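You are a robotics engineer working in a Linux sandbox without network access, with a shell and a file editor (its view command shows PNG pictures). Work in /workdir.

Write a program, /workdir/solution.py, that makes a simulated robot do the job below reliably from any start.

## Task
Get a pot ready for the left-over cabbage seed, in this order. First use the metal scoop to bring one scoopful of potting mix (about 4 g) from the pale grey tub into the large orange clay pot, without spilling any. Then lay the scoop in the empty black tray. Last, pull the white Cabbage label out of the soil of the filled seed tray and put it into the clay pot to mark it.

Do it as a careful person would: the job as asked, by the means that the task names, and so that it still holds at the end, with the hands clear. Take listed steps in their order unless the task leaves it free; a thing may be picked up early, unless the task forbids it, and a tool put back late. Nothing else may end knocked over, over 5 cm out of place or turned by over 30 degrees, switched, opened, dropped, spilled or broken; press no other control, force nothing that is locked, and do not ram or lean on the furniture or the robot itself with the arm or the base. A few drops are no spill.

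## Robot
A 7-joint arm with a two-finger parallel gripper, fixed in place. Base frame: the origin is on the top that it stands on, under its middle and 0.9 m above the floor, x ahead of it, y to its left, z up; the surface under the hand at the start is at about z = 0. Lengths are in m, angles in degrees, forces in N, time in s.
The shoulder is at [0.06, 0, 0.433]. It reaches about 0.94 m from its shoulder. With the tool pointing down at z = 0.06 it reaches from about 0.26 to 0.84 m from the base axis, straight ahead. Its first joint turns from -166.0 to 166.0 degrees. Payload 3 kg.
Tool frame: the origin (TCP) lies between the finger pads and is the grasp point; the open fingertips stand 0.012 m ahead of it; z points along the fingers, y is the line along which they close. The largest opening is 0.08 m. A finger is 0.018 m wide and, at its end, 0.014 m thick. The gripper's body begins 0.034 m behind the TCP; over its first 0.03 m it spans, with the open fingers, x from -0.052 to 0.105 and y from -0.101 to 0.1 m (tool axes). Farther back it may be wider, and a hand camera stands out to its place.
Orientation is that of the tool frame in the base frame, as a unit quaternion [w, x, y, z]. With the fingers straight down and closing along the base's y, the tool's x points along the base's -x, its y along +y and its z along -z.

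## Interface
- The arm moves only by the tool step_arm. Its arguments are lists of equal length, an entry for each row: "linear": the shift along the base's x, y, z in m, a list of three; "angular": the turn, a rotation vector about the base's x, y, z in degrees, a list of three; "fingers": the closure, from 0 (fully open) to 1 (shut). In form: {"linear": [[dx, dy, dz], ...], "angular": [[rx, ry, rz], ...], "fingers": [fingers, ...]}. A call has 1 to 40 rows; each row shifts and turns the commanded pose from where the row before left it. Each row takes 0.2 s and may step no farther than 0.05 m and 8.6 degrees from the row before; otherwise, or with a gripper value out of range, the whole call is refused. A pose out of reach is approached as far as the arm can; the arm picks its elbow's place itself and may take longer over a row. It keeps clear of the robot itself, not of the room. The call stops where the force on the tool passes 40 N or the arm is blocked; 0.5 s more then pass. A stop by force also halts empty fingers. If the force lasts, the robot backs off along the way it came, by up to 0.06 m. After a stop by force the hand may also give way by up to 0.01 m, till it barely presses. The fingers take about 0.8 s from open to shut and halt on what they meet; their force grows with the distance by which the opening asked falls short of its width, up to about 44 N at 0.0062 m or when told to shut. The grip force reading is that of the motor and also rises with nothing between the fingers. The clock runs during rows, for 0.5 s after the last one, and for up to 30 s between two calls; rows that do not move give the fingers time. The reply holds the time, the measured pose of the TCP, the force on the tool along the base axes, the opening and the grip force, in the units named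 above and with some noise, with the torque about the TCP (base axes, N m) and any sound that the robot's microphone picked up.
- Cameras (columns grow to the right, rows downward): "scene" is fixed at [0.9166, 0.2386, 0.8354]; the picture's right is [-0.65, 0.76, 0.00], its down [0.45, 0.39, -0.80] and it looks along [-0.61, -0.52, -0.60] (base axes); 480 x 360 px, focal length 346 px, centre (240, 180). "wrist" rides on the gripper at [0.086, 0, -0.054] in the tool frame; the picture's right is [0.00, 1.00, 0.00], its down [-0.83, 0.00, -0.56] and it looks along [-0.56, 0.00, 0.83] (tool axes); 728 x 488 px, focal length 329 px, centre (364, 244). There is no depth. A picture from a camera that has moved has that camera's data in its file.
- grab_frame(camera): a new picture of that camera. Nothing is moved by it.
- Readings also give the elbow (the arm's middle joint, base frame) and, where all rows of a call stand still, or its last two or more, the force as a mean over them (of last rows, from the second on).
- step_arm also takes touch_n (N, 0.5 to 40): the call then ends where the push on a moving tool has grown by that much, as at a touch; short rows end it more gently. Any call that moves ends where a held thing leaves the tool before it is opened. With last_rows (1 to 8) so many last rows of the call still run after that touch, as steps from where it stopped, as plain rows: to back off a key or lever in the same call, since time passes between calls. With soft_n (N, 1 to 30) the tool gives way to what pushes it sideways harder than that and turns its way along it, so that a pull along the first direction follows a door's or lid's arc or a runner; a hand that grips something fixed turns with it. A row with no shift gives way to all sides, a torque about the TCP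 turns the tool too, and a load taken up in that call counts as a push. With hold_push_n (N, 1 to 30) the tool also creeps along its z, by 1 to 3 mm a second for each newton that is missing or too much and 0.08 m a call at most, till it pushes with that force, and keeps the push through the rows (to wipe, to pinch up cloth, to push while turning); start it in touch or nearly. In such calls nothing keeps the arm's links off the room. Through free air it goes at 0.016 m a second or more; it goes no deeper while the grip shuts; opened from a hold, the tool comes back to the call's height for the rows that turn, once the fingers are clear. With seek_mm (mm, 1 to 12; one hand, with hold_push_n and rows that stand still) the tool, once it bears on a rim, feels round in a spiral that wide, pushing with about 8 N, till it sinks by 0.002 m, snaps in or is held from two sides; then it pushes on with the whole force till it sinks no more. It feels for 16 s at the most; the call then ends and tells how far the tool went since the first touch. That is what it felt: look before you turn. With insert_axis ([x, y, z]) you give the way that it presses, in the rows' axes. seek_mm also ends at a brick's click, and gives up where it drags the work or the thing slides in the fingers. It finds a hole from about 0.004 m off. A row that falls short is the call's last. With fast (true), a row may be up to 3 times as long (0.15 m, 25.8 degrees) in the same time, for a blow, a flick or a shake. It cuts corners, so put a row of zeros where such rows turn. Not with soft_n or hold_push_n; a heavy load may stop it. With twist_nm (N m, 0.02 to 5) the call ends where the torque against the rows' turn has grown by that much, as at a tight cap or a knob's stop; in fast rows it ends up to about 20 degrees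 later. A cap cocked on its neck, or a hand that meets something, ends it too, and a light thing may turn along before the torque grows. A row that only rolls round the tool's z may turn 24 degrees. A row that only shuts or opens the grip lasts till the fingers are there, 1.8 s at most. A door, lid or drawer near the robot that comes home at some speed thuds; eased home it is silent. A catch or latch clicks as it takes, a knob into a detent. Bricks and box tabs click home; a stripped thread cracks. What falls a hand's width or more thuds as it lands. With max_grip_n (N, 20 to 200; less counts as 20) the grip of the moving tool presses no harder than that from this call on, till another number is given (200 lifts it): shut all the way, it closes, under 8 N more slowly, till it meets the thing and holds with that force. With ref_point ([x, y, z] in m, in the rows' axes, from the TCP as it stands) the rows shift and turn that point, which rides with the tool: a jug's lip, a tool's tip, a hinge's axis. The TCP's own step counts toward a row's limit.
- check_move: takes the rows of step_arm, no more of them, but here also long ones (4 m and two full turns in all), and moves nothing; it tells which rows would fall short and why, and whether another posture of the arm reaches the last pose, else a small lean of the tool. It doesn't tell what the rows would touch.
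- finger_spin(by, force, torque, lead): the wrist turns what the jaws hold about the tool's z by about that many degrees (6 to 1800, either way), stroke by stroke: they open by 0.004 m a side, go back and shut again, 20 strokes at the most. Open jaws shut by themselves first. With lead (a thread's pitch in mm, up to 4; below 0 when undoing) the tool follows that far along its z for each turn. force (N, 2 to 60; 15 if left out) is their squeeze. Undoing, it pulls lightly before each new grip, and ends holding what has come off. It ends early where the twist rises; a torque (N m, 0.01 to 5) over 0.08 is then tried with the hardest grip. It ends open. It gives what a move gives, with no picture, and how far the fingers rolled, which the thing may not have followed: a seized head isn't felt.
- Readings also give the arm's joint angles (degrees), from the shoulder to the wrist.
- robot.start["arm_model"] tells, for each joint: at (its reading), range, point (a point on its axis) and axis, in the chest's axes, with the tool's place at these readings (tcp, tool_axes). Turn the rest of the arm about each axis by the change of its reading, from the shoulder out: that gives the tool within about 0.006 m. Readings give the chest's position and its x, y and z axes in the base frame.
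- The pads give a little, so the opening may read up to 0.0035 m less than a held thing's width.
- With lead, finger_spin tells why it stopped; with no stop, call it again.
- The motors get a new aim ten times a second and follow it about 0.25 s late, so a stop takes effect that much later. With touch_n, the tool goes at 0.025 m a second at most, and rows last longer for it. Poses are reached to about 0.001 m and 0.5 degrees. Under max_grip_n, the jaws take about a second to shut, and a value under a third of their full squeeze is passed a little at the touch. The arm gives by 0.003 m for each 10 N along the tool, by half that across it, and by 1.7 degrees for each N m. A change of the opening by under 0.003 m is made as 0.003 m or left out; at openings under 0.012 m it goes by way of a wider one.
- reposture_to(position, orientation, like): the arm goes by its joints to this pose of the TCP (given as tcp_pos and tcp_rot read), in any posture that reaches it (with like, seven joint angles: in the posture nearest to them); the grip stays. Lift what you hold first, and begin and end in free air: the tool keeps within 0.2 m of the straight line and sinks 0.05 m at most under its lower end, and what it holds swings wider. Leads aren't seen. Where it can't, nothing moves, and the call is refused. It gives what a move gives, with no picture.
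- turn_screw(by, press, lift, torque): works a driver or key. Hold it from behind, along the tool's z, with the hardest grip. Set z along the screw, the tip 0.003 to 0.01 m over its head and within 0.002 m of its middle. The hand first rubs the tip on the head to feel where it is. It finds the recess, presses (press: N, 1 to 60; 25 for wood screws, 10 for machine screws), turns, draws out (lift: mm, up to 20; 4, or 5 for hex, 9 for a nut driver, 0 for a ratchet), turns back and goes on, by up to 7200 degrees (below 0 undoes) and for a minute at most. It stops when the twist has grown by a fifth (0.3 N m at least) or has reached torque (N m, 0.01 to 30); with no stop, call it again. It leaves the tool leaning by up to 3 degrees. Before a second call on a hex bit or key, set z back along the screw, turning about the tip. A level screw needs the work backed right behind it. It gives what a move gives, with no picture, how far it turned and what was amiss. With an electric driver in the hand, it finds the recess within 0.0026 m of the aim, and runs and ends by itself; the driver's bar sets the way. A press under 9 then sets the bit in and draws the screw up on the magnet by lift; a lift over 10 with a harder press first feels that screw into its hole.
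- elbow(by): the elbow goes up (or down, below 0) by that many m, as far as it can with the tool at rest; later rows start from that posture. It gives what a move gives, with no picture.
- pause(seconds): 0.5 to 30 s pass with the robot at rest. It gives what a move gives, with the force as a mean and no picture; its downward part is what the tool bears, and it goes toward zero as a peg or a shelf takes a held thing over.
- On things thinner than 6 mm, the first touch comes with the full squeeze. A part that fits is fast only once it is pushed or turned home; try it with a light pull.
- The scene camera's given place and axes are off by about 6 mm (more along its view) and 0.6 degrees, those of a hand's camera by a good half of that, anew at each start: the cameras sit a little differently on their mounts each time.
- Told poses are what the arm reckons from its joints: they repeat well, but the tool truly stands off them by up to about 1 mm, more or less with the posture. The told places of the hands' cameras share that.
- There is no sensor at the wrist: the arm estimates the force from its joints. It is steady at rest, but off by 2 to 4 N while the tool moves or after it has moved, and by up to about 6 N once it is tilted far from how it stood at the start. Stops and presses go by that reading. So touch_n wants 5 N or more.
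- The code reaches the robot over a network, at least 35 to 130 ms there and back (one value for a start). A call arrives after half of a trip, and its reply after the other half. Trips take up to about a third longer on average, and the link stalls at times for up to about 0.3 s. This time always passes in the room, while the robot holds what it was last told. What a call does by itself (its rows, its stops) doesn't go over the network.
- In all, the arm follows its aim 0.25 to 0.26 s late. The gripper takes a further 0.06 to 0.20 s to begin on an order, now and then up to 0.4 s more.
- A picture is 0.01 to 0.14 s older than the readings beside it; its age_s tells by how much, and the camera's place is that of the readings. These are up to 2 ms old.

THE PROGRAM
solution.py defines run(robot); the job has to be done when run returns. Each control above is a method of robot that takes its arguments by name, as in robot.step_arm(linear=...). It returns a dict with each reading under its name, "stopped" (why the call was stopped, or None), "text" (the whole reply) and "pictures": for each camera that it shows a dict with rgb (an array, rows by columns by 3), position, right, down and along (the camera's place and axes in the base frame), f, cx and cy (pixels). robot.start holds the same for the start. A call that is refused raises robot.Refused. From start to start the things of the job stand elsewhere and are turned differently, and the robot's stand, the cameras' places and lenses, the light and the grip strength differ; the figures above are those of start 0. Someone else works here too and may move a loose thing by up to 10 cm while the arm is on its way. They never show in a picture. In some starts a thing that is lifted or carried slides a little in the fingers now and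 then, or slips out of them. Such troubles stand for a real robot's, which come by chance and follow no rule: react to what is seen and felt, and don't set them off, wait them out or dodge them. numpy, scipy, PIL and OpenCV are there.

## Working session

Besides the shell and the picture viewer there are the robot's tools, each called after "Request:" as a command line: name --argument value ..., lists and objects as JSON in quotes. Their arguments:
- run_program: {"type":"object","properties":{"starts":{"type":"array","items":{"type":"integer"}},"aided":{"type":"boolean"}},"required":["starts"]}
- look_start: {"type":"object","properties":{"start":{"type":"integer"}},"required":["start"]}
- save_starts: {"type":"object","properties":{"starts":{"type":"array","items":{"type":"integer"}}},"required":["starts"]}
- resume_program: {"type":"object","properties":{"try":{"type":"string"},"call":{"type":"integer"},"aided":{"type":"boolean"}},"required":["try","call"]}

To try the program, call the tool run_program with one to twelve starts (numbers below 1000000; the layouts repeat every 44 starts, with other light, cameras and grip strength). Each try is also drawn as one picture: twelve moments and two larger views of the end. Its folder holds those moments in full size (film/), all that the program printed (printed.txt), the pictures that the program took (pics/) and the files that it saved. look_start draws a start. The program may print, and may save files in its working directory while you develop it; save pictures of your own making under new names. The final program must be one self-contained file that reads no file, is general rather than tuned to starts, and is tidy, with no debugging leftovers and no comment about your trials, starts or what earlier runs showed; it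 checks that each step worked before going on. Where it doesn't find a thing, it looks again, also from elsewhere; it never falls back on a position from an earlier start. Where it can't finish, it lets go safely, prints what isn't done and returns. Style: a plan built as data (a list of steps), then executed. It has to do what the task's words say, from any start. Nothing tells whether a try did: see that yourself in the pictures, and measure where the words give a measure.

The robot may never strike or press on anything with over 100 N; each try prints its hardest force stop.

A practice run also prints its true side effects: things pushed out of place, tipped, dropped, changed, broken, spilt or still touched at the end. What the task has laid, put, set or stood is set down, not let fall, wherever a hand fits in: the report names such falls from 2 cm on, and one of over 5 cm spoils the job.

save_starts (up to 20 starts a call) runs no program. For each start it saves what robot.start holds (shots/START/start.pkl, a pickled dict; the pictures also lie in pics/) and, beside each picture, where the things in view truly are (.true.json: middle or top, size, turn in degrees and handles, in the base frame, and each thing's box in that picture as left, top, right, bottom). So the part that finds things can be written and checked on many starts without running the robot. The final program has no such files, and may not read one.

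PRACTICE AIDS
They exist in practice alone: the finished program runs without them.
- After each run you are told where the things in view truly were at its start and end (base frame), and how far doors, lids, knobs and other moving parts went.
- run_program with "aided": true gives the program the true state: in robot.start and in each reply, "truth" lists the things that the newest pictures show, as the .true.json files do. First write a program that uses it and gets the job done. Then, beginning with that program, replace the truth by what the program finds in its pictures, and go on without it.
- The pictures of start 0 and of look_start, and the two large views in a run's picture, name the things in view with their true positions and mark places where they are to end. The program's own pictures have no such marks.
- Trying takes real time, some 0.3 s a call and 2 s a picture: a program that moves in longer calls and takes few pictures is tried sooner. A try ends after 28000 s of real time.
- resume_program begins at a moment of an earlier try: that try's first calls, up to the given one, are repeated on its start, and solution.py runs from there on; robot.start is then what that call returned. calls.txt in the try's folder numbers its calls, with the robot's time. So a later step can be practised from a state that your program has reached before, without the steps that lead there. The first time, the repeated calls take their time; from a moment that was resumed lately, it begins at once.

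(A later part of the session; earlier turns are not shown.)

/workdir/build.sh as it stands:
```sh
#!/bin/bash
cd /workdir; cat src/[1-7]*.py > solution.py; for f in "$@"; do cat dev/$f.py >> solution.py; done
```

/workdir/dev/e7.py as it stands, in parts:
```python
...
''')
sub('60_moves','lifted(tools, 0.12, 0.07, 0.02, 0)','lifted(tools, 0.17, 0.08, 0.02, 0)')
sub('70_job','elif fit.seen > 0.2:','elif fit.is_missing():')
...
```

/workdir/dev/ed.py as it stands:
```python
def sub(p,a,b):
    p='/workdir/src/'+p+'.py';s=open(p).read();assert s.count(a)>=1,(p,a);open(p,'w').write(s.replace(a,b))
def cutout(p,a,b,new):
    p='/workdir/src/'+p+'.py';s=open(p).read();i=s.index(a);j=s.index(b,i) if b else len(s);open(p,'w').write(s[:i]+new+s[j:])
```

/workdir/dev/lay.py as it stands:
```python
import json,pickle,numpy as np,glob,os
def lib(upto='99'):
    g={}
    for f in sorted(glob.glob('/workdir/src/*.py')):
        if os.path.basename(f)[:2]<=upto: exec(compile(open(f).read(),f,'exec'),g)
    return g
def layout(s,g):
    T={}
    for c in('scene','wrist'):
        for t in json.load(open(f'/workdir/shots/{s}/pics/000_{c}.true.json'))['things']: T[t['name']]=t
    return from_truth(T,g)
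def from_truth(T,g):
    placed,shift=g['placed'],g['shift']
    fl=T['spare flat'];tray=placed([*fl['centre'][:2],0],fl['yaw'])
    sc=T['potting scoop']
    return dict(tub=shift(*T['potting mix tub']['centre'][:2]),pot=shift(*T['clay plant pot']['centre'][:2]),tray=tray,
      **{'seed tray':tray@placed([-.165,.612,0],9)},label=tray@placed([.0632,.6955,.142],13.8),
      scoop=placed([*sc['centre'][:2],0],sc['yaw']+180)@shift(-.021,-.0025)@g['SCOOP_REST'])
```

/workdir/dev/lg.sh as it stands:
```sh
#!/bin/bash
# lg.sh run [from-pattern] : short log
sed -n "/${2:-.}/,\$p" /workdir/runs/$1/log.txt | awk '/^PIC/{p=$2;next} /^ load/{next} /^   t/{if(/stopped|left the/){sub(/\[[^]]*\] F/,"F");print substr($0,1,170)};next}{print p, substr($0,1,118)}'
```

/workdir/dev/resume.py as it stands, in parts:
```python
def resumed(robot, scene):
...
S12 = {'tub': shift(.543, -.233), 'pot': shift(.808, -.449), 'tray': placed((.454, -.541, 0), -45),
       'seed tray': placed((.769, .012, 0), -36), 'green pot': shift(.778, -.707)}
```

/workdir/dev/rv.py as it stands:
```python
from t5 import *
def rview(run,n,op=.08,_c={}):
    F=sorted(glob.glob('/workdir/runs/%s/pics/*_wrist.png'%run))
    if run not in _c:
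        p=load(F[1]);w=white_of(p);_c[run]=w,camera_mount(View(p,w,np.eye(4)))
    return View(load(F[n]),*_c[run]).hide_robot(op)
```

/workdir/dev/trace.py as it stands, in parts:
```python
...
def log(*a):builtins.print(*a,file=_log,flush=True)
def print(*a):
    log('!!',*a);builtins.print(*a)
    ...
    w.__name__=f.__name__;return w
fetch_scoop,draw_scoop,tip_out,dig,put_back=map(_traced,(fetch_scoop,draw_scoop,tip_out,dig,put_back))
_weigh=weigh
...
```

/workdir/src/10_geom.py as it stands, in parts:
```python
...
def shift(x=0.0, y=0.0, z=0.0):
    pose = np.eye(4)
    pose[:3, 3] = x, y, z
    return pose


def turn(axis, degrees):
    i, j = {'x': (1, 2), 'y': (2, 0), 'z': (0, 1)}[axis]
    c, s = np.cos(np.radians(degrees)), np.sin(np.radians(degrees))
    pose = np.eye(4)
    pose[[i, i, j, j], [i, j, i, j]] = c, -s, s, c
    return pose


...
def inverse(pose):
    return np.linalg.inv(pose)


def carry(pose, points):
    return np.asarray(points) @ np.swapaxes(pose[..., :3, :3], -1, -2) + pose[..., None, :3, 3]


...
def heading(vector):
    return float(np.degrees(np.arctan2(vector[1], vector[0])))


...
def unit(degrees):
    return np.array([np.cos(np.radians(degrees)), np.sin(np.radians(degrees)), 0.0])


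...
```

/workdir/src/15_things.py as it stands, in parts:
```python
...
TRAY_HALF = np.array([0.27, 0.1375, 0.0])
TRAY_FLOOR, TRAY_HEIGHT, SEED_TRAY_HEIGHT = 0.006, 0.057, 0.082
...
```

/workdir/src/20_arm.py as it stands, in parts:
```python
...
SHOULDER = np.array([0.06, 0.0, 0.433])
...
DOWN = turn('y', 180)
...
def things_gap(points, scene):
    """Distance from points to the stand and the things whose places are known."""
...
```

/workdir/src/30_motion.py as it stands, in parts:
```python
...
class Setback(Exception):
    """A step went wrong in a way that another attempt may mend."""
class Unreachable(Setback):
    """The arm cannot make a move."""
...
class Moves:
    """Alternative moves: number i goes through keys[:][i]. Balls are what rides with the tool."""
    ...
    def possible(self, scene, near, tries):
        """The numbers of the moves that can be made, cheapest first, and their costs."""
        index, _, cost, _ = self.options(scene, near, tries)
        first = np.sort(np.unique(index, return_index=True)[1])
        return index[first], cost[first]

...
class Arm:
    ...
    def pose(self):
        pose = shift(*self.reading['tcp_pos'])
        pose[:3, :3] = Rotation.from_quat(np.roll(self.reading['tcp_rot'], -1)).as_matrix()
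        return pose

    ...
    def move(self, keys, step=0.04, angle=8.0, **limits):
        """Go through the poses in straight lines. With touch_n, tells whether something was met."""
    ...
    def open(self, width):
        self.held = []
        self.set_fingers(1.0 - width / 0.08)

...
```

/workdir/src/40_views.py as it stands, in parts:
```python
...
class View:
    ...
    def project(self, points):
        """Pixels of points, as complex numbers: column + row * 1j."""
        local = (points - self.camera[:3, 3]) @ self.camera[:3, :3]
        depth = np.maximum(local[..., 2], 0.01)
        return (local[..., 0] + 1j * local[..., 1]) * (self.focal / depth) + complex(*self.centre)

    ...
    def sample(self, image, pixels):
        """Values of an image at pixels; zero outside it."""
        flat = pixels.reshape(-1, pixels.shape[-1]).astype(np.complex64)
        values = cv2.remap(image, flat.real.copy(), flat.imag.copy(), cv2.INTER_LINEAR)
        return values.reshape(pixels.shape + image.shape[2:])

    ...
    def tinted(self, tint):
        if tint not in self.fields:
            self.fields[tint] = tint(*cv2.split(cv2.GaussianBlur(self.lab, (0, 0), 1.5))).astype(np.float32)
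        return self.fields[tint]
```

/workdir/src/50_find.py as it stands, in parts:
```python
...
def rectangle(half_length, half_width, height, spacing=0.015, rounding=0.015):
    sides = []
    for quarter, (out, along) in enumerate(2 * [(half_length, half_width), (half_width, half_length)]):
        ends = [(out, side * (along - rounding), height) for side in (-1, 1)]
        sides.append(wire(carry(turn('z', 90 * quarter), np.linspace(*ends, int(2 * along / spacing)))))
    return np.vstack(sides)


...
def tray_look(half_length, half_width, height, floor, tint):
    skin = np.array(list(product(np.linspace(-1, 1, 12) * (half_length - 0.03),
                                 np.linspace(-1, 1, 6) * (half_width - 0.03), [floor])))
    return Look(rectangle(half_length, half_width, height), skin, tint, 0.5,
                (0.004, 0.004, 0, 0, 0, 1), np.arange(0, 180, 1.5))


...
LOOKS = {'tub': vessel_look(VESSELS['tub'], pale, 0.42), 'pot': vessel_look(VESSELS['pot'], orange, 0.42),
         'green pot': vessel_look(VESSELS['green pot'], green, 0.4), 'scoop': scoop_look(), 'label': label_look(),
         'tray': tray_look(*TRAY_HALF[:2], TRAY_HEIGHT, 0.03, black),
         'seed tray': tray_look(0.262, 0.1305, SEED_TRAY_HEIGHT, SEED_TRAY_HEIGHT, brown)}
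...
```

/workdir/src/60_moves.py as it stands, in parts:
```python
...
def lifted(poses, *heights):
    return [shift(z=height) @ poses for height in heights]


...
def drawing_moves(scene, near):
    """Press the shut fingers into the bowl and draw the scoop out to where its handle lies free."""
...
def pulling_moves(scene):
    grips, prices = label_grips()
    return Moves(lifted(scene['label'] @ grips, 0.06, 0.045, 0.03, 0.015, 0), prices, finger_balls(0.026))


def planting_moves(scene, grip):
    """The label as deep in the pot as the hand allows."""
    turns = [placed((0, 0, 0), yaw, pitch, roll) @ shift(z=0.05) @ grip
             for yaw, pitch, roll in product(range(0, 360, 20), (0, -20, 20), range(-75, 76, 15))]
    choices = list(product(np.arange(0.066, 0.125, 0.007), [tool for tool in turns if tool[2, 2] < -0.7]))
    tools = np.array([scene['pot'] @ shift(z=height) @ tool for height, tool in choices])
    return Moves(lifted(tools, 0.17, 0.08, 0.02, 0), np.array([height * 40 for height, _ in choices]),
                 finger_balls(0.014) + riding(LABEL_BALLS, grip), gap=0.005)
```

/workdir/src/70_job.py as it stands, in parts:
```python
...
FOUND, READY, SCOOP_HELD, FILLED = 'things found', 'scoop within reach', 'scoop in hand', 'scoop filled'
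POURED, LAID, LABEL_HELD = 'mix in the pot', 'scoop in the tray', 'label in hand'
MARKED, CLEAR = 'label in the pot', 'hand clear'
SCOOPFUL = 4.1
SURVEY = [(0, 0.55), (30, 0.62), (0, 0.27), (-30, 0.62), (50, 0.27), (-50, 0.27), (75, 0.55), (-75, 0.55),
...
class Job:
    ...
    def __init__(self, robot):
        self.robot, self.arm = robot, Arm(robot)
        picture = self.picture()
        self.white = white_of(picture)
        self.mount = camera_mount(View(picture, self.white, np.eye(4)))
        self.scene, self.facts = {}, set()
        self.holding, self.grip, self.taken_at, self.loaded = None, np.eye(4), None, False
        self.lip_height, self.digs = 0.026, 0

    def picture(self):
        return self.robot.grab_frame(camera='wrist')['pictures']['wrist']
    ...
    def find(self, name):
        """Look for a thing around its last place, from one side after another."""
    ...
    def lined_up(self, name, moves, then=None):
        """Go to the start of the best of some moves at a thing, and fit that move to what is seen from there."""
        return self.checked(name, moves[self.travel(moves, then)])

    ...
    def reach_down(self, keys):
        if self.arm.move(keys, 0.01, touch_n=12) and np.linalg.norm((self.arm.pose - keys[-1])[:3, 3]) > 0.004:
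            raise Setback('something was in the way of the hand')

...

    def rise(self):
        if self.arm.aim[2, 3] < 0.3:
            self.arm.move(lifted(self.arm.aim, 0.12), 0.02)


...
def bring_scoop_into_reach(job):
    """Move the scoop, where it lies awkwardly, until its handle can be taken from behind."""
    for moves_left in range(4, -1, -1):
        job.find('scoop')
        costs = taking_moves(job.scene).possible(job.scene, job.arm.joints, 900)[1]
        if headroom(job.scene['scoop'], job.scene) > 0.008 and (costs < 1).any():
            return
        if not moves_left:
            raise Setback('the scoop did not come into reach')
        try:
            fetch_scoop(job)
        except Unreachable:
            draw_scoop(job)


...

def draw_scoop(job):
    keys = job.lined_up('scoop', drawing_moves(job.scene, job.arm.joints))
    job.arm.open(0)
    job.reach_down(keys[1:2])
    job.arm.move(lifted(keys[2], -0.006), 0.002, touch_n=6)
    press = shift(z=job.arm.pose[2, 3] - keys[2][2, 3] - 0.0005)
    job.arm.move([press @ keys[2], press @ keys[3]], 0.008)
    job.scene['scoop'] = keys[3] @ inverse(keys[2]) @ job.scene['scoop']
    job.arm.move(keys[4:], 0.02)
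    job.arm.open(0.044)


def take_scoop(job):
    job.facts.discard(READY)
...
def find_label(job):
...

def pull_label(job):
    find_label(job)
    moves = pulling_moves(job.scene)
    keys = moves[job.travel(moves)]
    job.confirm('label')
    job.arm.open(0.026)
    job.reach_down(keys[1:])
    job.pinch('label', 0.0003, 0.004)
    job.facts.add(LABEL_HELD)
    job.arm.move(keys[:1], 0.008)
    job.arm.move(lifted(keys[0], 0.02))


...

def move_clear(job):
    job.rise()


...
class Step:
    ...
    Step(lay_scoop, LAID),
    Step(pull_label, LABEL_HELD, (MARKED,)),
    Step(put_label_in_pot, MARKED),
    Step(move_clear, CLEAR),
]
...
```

View /tmp/m.png

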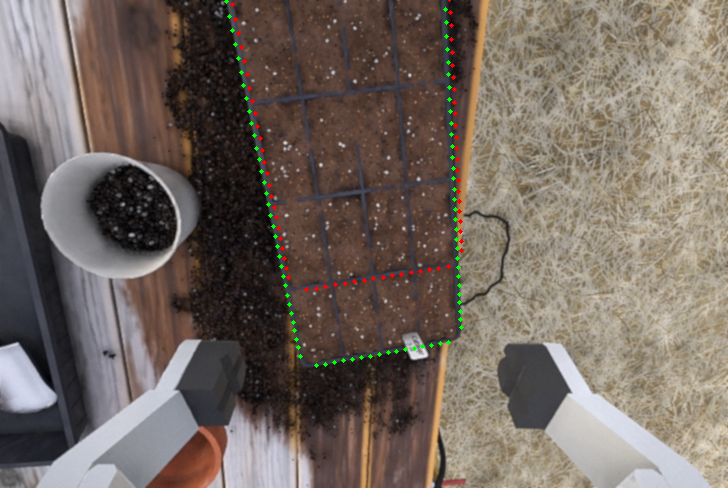

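```bash
cd /workdir/dev; cat > t27.py <<'EOF'
from rv import *
from lay import layout,lib
import re
g=lib();L=LOOKS['seed tray'];ims=[]
for f in sorted(glob.glob('/workdir/runs/02[1-4]*/log.txt')):
    run=f.split('/')[-2];s=int(run.split('start')[1]);T=layout(s,g)['seed tray'];out=[]
    for l in open(f):
        if l.startswith('PIC'):n=int(l.split()[1])
        m=re.match(r' found seed tray \[(\S+) (\S+) .*\] (.*)',l)
        if m:
            e=np.hypot(float(m[1])-T[0,3],float(m[2])-T[1,3])
            if e>.012:print(run,n,'%.3f'%e,m[3])
            last=n,m[3]
    if float(last[1].split()[1][1:])<.72 and len(ims)<3:
        v=rview(run,last[0]);t=v.tinted(brown);im=cv2.cvtColor(v.rgb,cv2.COLOR_RGB2BGR)
        tm=cv2.cvtColor((t*255).astype(np.uint8),cv2.COLOR_GRAY2BGR)
        px=v.project(carry(T,L.skin));print(run,last,np.percentile(v.sample(v.lab,px[None])[0][v.sample(v.clear,px[None])[0]>.5],[10,50,90],axis=0).round().T.tolist())
        for p in px:cv2.circle(tm,(int(p.real+.5),int(p.imag+.5)),2,(0,0,255),-1)
        ims.append(np.vstack([im,tm]))
cv2.imwrite('/tmp/m.png',cv2.resize(np.hstack(ims),None,fx=.55,fy=.55,interpolation=cv2.INTER_AREA))
EOF
python3 t27.py
```

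```text
021_start2 (108, 'e0.87 t0.70 s0.74') [[27.0, 35.0, 41.0], [3.0, 8.0, 10.0], [-1.0, 11.0, 15.0]]
021_start4 6 0.012 e0.61 t0.95 s1.35
021_start4 (55, 'e0.94 t0.69 s0.78') [[22.0, 27.0, 33.0], [2.0, 7.0, 8.0], [-3.0, 10.0, 12.0]]
022_start11 (122, 'e0.89 t0.71 s0.85') [[25.0, 31.0, 37.0], [3.0, 8.0, 9.0], [-4.0, 11.0, 14.0]]
```

View /tmp/m.png

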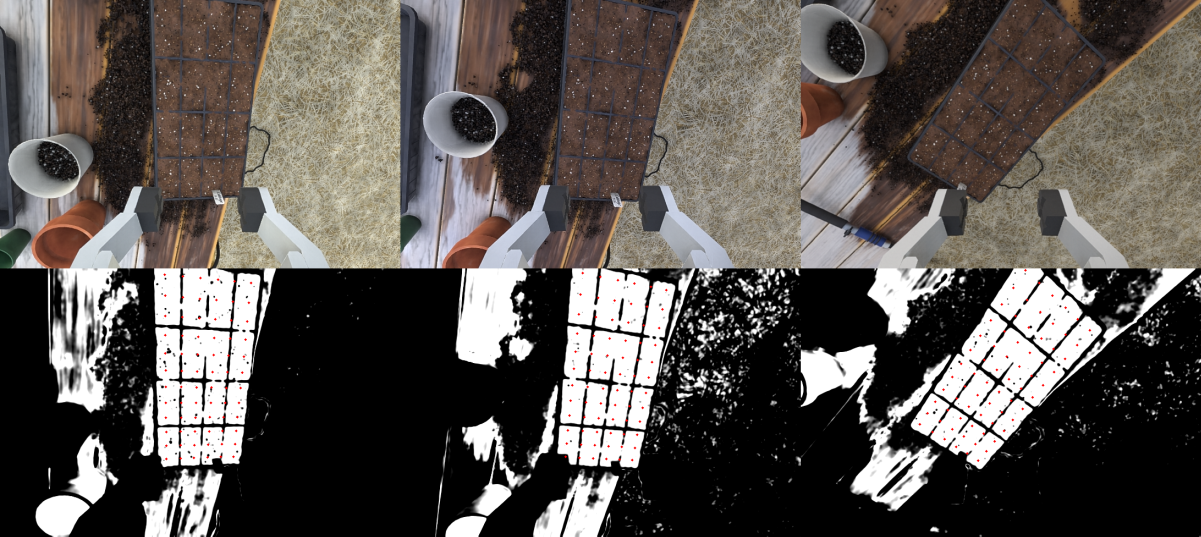

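```bash
cd /workdir/dev && cat > e8.py <<'EOF'
from ed import *
sub('50_find','''    skin = np.array(list(product(np.linspace(-1, 1, 12) * (half_length - 0.03),
                                 np.linspace(-1, 1, 6) * (half_width - 0.03), [floor])))
''','''    skin = np.array(list(product(np.arange(-7, 8, 2) / 8 * half_length, np.arange(-3, 4, 2) / 4 * half_width, [floor])))
''')
sub('60_moves','''def planting_moves''','''def sliding_moves(scene, pull):
    """Press the shut fingers on the middle of the seed tray and slide it over the bench."""
    tray = scene['seed tray']
    rim = carry(shift(*pull) @ tray, rectangle(*TRAY_HALF[:2], TRAY_HEIGHT)[:, :3])
    if things_gap(rim, {name: scene[name] for name in scene if name != 'seed tray'}).min() < 0.01:
        raise Unreachable('there is no room to slide the seed tray')
    middle = tray @ shift(z=SEED_TRAY_HEIGHT + 0.012)
    presses = np.array([middle @ turn('z', yaw) @ DOWN for yaw in range(0, 360, 20)])
    return Moves(lifted(presses, 0.11, 0.012, 0) + lifted(shift(*pull) @ presses, 0, 0.11))


def planting_moves''')
sub('70_job','''def draw_scoop(job):
    keys = job.lined_up('scoop', drawing_moves(job.scene, job.arm.joints))
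    job.arm.open(0)
    job.reach_down(keys[1:2])
    job.arm.move(lifted(keys[2], -0.006), 0.002, touch_n=6)
    press = shift(z=job.arm.pose[2, 3] - keys[2][2, 3] - 0.0005)
    job.arm.move([press @ keys[2], press @ keys[3]], 0.008)
    job.scene['scoop'] = keys[3] @ inverse(keys[2]) @ job.scene['scoop']
    job.arm.move(keys[4:], 0.02)
    job.arm.open(0.044)


''','')
sub('70_job','''            draw_scoop(job)
''','''            job.slide('scoop', drawing_moves(job.scene, job.arm.joints), 0.0005)
''')
sub('70_job','''    def rise(self):''','''    def slide(self, name, moves, depth):
        """Set the shut fingers on a thing, press by a depth beyond the touch, and take it along."""
        keys = self.lined_up(name, moves)
        self.arm.open(0)
        self.reach_down(keys[1:2])
        self.arm.move(lifted(keys[2], -0.008), 0.002, touch_n=6)
        press = shift(z=self.arm.pose[2, 3] - keys[2][2, 3] - depth)
        self.arm.move([press @ keys[2], press @ keys[3]], 0.006)
        self.scene[name] = keys[3] @ inverse(keys[2]) @ self.scene[name]
        self.arm.move(keys[4:], 0.02)
        self.arm.open(0.044)

    def rise(self):''')
sub('70_job','''def pull_label(job):
    find_label(job)
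    moves''','''def seed_tray_offset(job):
    return job.scene['seed tray'][:3, 3] - job.seed_tray_home if job.seed_tray_home is not None else np.zeros(3)


def bring_label_into_reach(job):
    """Slide the seed tray nearer if the label stands too far out."""
    find_label(job)
    while not len(pulling_moves(job.scene).possible(job.scene, job.arm.joints, 900)[0]):
        if np.linalg.norm(seed_tray_offset(job)) > 0.09 or job.slides == 4:
            raise Unreachable('the label stands out of reach')
        if job.seed_tray_home is None:
            job.seed_tray_home = job.scene['seed tray'][:3, 3]
        job.slides += 1
        pull = 0.075 * unit(heading(SHOULDER - job.scene['label'][:3, 3]))
        job.slide('seed tray', sliding_moves(job.scene, pull), 0.003)
        find_label(job)


def pull_label(job):
    job.facts.discard(LABEL_READY)
    moves''')
sub('70_job','''def move_clear(job):''','''def restore_seed_tray(job):
    """Slide the seed tray back if it was drawn nearer."""
    if np.linalg.norm(seed_tray_offset(job)) > 0.02:
        job.slide('seed tray', sliding_moves(job.scene, -seed_tray_offset(job)), 0.003)
        job.arm.open(0.08)
        job.find('seed tray')
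    if np.linalg.norm(seed_tray_offset(job)) > 0.02:
        raise Setback('the seed tray is not back in its place')


def move_clear(job):''')
sub('70_job','''POURED, LAID, LABEL_HELD = 'mix in the pot', 'scoop in the tray', 'label in hand'
MARKED, CLEAR = 'label in the pot', 'hand clear'
''','''POURED, LAID, LABEL_READY, LABEL_HELD = 'mix in the pot', 'scoop in the tray', 'label within reach', 'label in hand'
MARKED, TIDY, CLEAR = 'label in the pot', 'seed tray in its place', 'hand clear'
''')
sub('70_job','''    Step(pull_label, LABEL_HELD, (MARKED,)),
    Step(put_label_in_pot, MARKED),
''','''    Step(bring_label_into_reach, LABEL_READY, (LABEL_HELD, MARKED), attempts=8),
    Step(pull_label, LABEL_HELD, (MARKED,), attempts=8),
    Step(put_label_in_pot, MARKED, attempts=8),
    Step(restore_seed_tray, TIDY, attempts=4),
''')
sub('70_job','''        self.lip_height, self.digs = 0.026, 0
''','''        self.lip_height, self.digs = 0.026, 0
        self.seed_tray_home, self.slides = None, 0
''')
EOF
python3 e8.py; cd ..; sed -i 's/fetch_scoop,draw_scoop,tip_out,dig,put_back=map(_traced,(fetch_scoop,draw_scoop,tip_out,dig,put_back))/fetch_scoop,tip_out,dig,put_back=map(_traced,(fetch_scoop,tip_out,dig,put_back))\nJob.slide=_traced(Job.slide)/' dev/trace.py
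cat > dev/exp6.py <<'EOF'


_Job = Job
_run = run
def run(robot):
    global Job
    job = resumed(robot, S12)
    Job = lambda robot: job
    _run(robot)
EOF
./build.sh trace resume exp6; python3 -c "import solution"; rm -f log.txt
```

```text
(no output)
```

Request:
resume_program --try "024_start12" --call 308

```text
start 12: the program ran to its end; ended at 853 s after 375 calls; force stops 0; side effects: none; picture: runs/026_start12/film.png
truly, at the start (base frame, m): potting scoop middle [0.227, -0.141, 0.021], turned -66.0 degrees; potting mix tub middle [0.544, -0.232, 0.056], turned 34.0 degrees; clay plant pot middle [0.808, -0.449, 0.07], turned 146.0 degrees; spare flat middle [0.453, -0.537, 0.029], turned -45.0 degrees; cabbage label middle [0.988, -0.089, 0.09], turned -36.0 degrees
truly, at the end (base frame, m): potting mix tub middle [0.543, -0.233, 0.056], turned 34.0 degrees; clay plant pot middle [0.808, -0.449, 0.07], turned 146.0 degrees; spare flat middle [0.454, -0.541, 0.029], turned -45.0 degrees; cabbage label middle [0.986, -0.088, 0.09], turned 20.0 degrees; cabbage cell insert middle [0.767, 0.013, 0.043], turned -36.0 degrees; cabbage seed tray middle [0.768, 0.012, 0.029], turned -36.0 degrees
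bring_label_into_reach: the label stands out of reach
bring_label_into_reach: the label stands out of reach
bring_label_into_reach: the label stands out of reach
bring_label_into_reach: the label stands out of reach
bring_label_into_reach: the label stands out of reach
bring_label_into_reach: the label stands out of reach
bring_label_into_reach: the label stands out of reach
bring_label_into_reach: the label stands out of reach
Not done: label within reach, label in hand, label in the pot, seed tray in its place, hand clear
```

```bash
cd /workdir; ls; ls src dev; wc -l src/*; dev/lg.sh 026_start12 | tail -60
```

```text
build.sh
dev
pics
runs
sheet.py
shots
solution.py
src
start0
tab.py
z.py
dev:
ba.py
base.py
cam.py
data.py
e1.py
e2.py
e3.py
e4.py
e5.py
e6.py
e7.py
e8.py
ed.py
emu.py
exp1.py
exp2.py
exp3.py
exp4.py
exp5.py
exp6.py
feas.py
fitrim.py
kin0.py
lay.py
lg.sh
mock.py
mockall.py
mont.py
pic.py
region.py
resume.py
run1.py
run2.py
run3.py
run4.py
run5.py
run6.py
run7.py
run8.py
rv.py
slips.py
t1.py
t10.py
t11.py
t12.py
t13.py
t14.py
t15.py
t16.py
t17.py
t18.py
t19.py
t2.py
t20.py
t21.py
t22.py
t23.py
t24.py
t25.py
t26.py
t27.py
t3.py
t4.py
t5.py
t6.py
t7.py
t8.py
t9.py
trace.py
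x0.npy

src:
10_geom.py
15_things.py
20_arm.py
30_motion.py
40_views.py
50_find.py
60_moves.py
70_job.py
   85 src/10_geom.py
   41 src/15_things.py
  141 src/20_arm.py
  235 src/30_motion.py
   87 src/40_views.py
  260 src/50_find.py
  220 src/60_moves.py
  446 src/70_job.py
 1515 total
27         [[ 5.61062258e-01, -8.27773606e-01, -6.87103099e-17,
27            6.93951774e-01],
27          [-8.27773606e-01, -5.61062258e-01,  1.01373030e-16,
27            1.76992937e-02],
27          [-1.22464680e-16,  0.00000000e+00, -1.00000000e+00,
27            2.04000000e-01],
27          [ 0.00000000e+00,  0.00000000e+00,  0.00000000e+00,
27            1.00000000e+00]]]], shape=(5, 18, 4, 4)), prices=array([0., 0., 0., 0., 0., 0., 0., 0., 0., 0., 0., 0., 0.,
27        0.]), balls=(), gap=0.003), 0.003) t 610.5 lip 0.0260
28  fitted seed tray [0.7690 0.0100 0.0000 y144.4 p-0.0 r0.0] e0.79 t0.97 s0.30 moved 0.6
   t 622.9 [0.7696, 0.0096, 0.0942] F [-0.4, 3.2, 0.1] w 0.0 stopped in row 9: the force on the tool changed by as much as was asked; the commanded pose now lies on the r
29  found seed tray [0.7683 0.0107 0.0000 y144.1 p-0.0 r0.0] e0.88 t0.98 s0.88
30  found label [0.9871 -0.0903 0.1420 y-29.6 p-0.0 r0.0] e1.02 t0.98 s1.00
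31  found label [0.9866 -0.0901 0.1420 y149.9 p-0.0 r0.0] e0.98 t0.99 s2.00
34  found label [0.9862 -0.0898 0.1420 y148.4 p-0.0 r0.0] e0.98 t0.99 s3.00
34  fitted label [0.9865 -0.0900 0.1414 y147.9 p-0.9 r-0.1] e1.00 t0.99 s3.00 moved 0.8
34 !! bring_label_into_reach: the label stands out of reach
34 ## bring_label_into_reach  t 657.6 lip 0.0260
35  found seed tray [0.7690 0.0104 0.0000 y144.1 p-0.0 r0.0] e0.88 t0.97 s1.00
36  found label [0.9877 -0.0899 0.1420 y-29.3 p-0.0 r0.0] e0.98 t0.99 s2.00
39  found label [0.9861 -0.0899 0.1420 y148.0 p-0.0 r0.0] e0.99 t0.99 s3.00
39  fitted label [0.9864 -0.0902 0.1414 y147.9 p-0.9 r-0.2] e1.01 t0.99 s3.00 moved 0.8
39 !! bring_label_into_reach: the label stands out of reach
39 ## bring_label_into_reach  t 684.1 lip 0.0260
40  found seed tray [0.7687 0.0108 0.0000 y144.2 p-0.0 r0.0] e0.86 t0.98 s1.00
41  found label [0.9876 -0.0895 0.1420 y150.7 p-0.0 r0.0] e0.99 t0.99 s2.00
44  found label [0.9861 -0.0900 0.1420 y148.2 p-0.0 r0.0] e0.97 t0.99 s3.00
44  fitted label [0.9866 -0.0902 0.1413 y148.1 p-0.9 r0.1] e1.00 t0.99 s3.00 moved 0.8
44 !! bring_label_into_reach: the label stands out of reach
44 ## bring_label_into_reach  t 712.3 lip 0.0260
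45  found seed tray [0.7686 0.0104 0.0000 y144.2 p-0.0 r0.0] e0.87 t0.98 s1.00
46  found label [0.9872 -0.0897 0.1420 y-27.8 p-0.0 r0.0] e0.97 t0.97 s2.00
49  found label [0.9860 -0.0898 0.1420 y148.5 p-0.0 r0.0] e0.99 t0.99 s3.00
49  fitted label [0.9867 -0.0902 0.1409 y148.1 p-1.2 r-0.0] e1.02 t0.98 s3.00 moved 1.3
49 !! bring_label_into_reach: the label stands out of reach
49 ## bring_label_into_reach  t 740.9 lip 0.0260
50  found seed tray [0.7689 0.0107 0.0000 y144.1 p-0.0 r0.0] e0.88 t0.98 s1.00
51  found label [0.9875 -0.0895 0.1420 y-29.2 p-0.0 r0.0] e0.97 t0.98 s2.00
54  found label [0.9860 -0.0898 0.1420 y148.1 p-0.0 r0.0] e0.98 t0.99 s3.00
54  fitted label [0.9865 -0.0902 0.1412 y147.9 p-1.0 r-0.2] e1.01 t0.98 s3.00 moved 1.0
54 !! bring_label_into_reach: the label stands out of reach
54 ## bring_label_into_reach  t 769.5 lip 0.0260
55  found seed tray [0.7689 0.0106 0.0000 y144.2 p-0.0 r0.0] e0.87 t0.97 s1.00
56  found label [0.9879 -0.0897 0.1420 y-30.0 p-0.0 r0.0] e0.96 t0.97 s2.00
59  found label [0.9860 -0.0900 0.1420 y148.1 p-0.0 r0.0] e0.99 t0.99 s3.00
59  fitted label [0.9862 -0.0902 0.1416 y148.0 p-0.6 r-0.1] e1.01 t0.98 s3.00 moved 0.5
59 !! bring_label_into_reach: the label stands out of reach
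59 ## bring_label_into_reach  t 798.0 lip 0.0260
60  found seed tray [0.7687 0.0106 0.0000 y144.1 p-0.0 r0.0] e0.87 t0.97 s1.00
61  found label [0.9877 -0.0897 0.1420 y-29.1 p-0.0 r0.0] e0.97 t0.97 s2.00
64  found label [0.9862 -0.0897 0.1420 y148.4 p-0.0 r0.0] e0.97 t0.99 s3.00
64  fitted label [0.9868 -0.0900 0.1412 y147.9 p-0.9 r0.1] e1.00 t0.99 s3.00 moved 1.0
64 !! bring_label_into_reach: the label stands out of reach
64 ## bring_label_into_reach  t 825.6 lip 0.0260
65  found seed tray [0.7688 0.0105 0.0000 y144.1 p-0.0 r0.0] e0.87 t0.98 s1.00
66  found label [0.9872 -0.0894 0.1420 y-28.8 p-0.0 r0.0] e0.98 t0.97 s2.00
69  found label [0.9861 -0.0899 0.1420 y147.7 p-0.0 r0.0] e1.01 t0.99 s3.00
69  fitted label [0.9863 -0.0902 0.1419 y147.9 p-1.0 r-0.2] e1.03 t0.99 s3.00 moved 0.3
69 !! bring_label_into_reach: the label stands out of reach
69 !! Not done: label within reach, label in hand, label in the pot, seed tray in its place, hand clear
```

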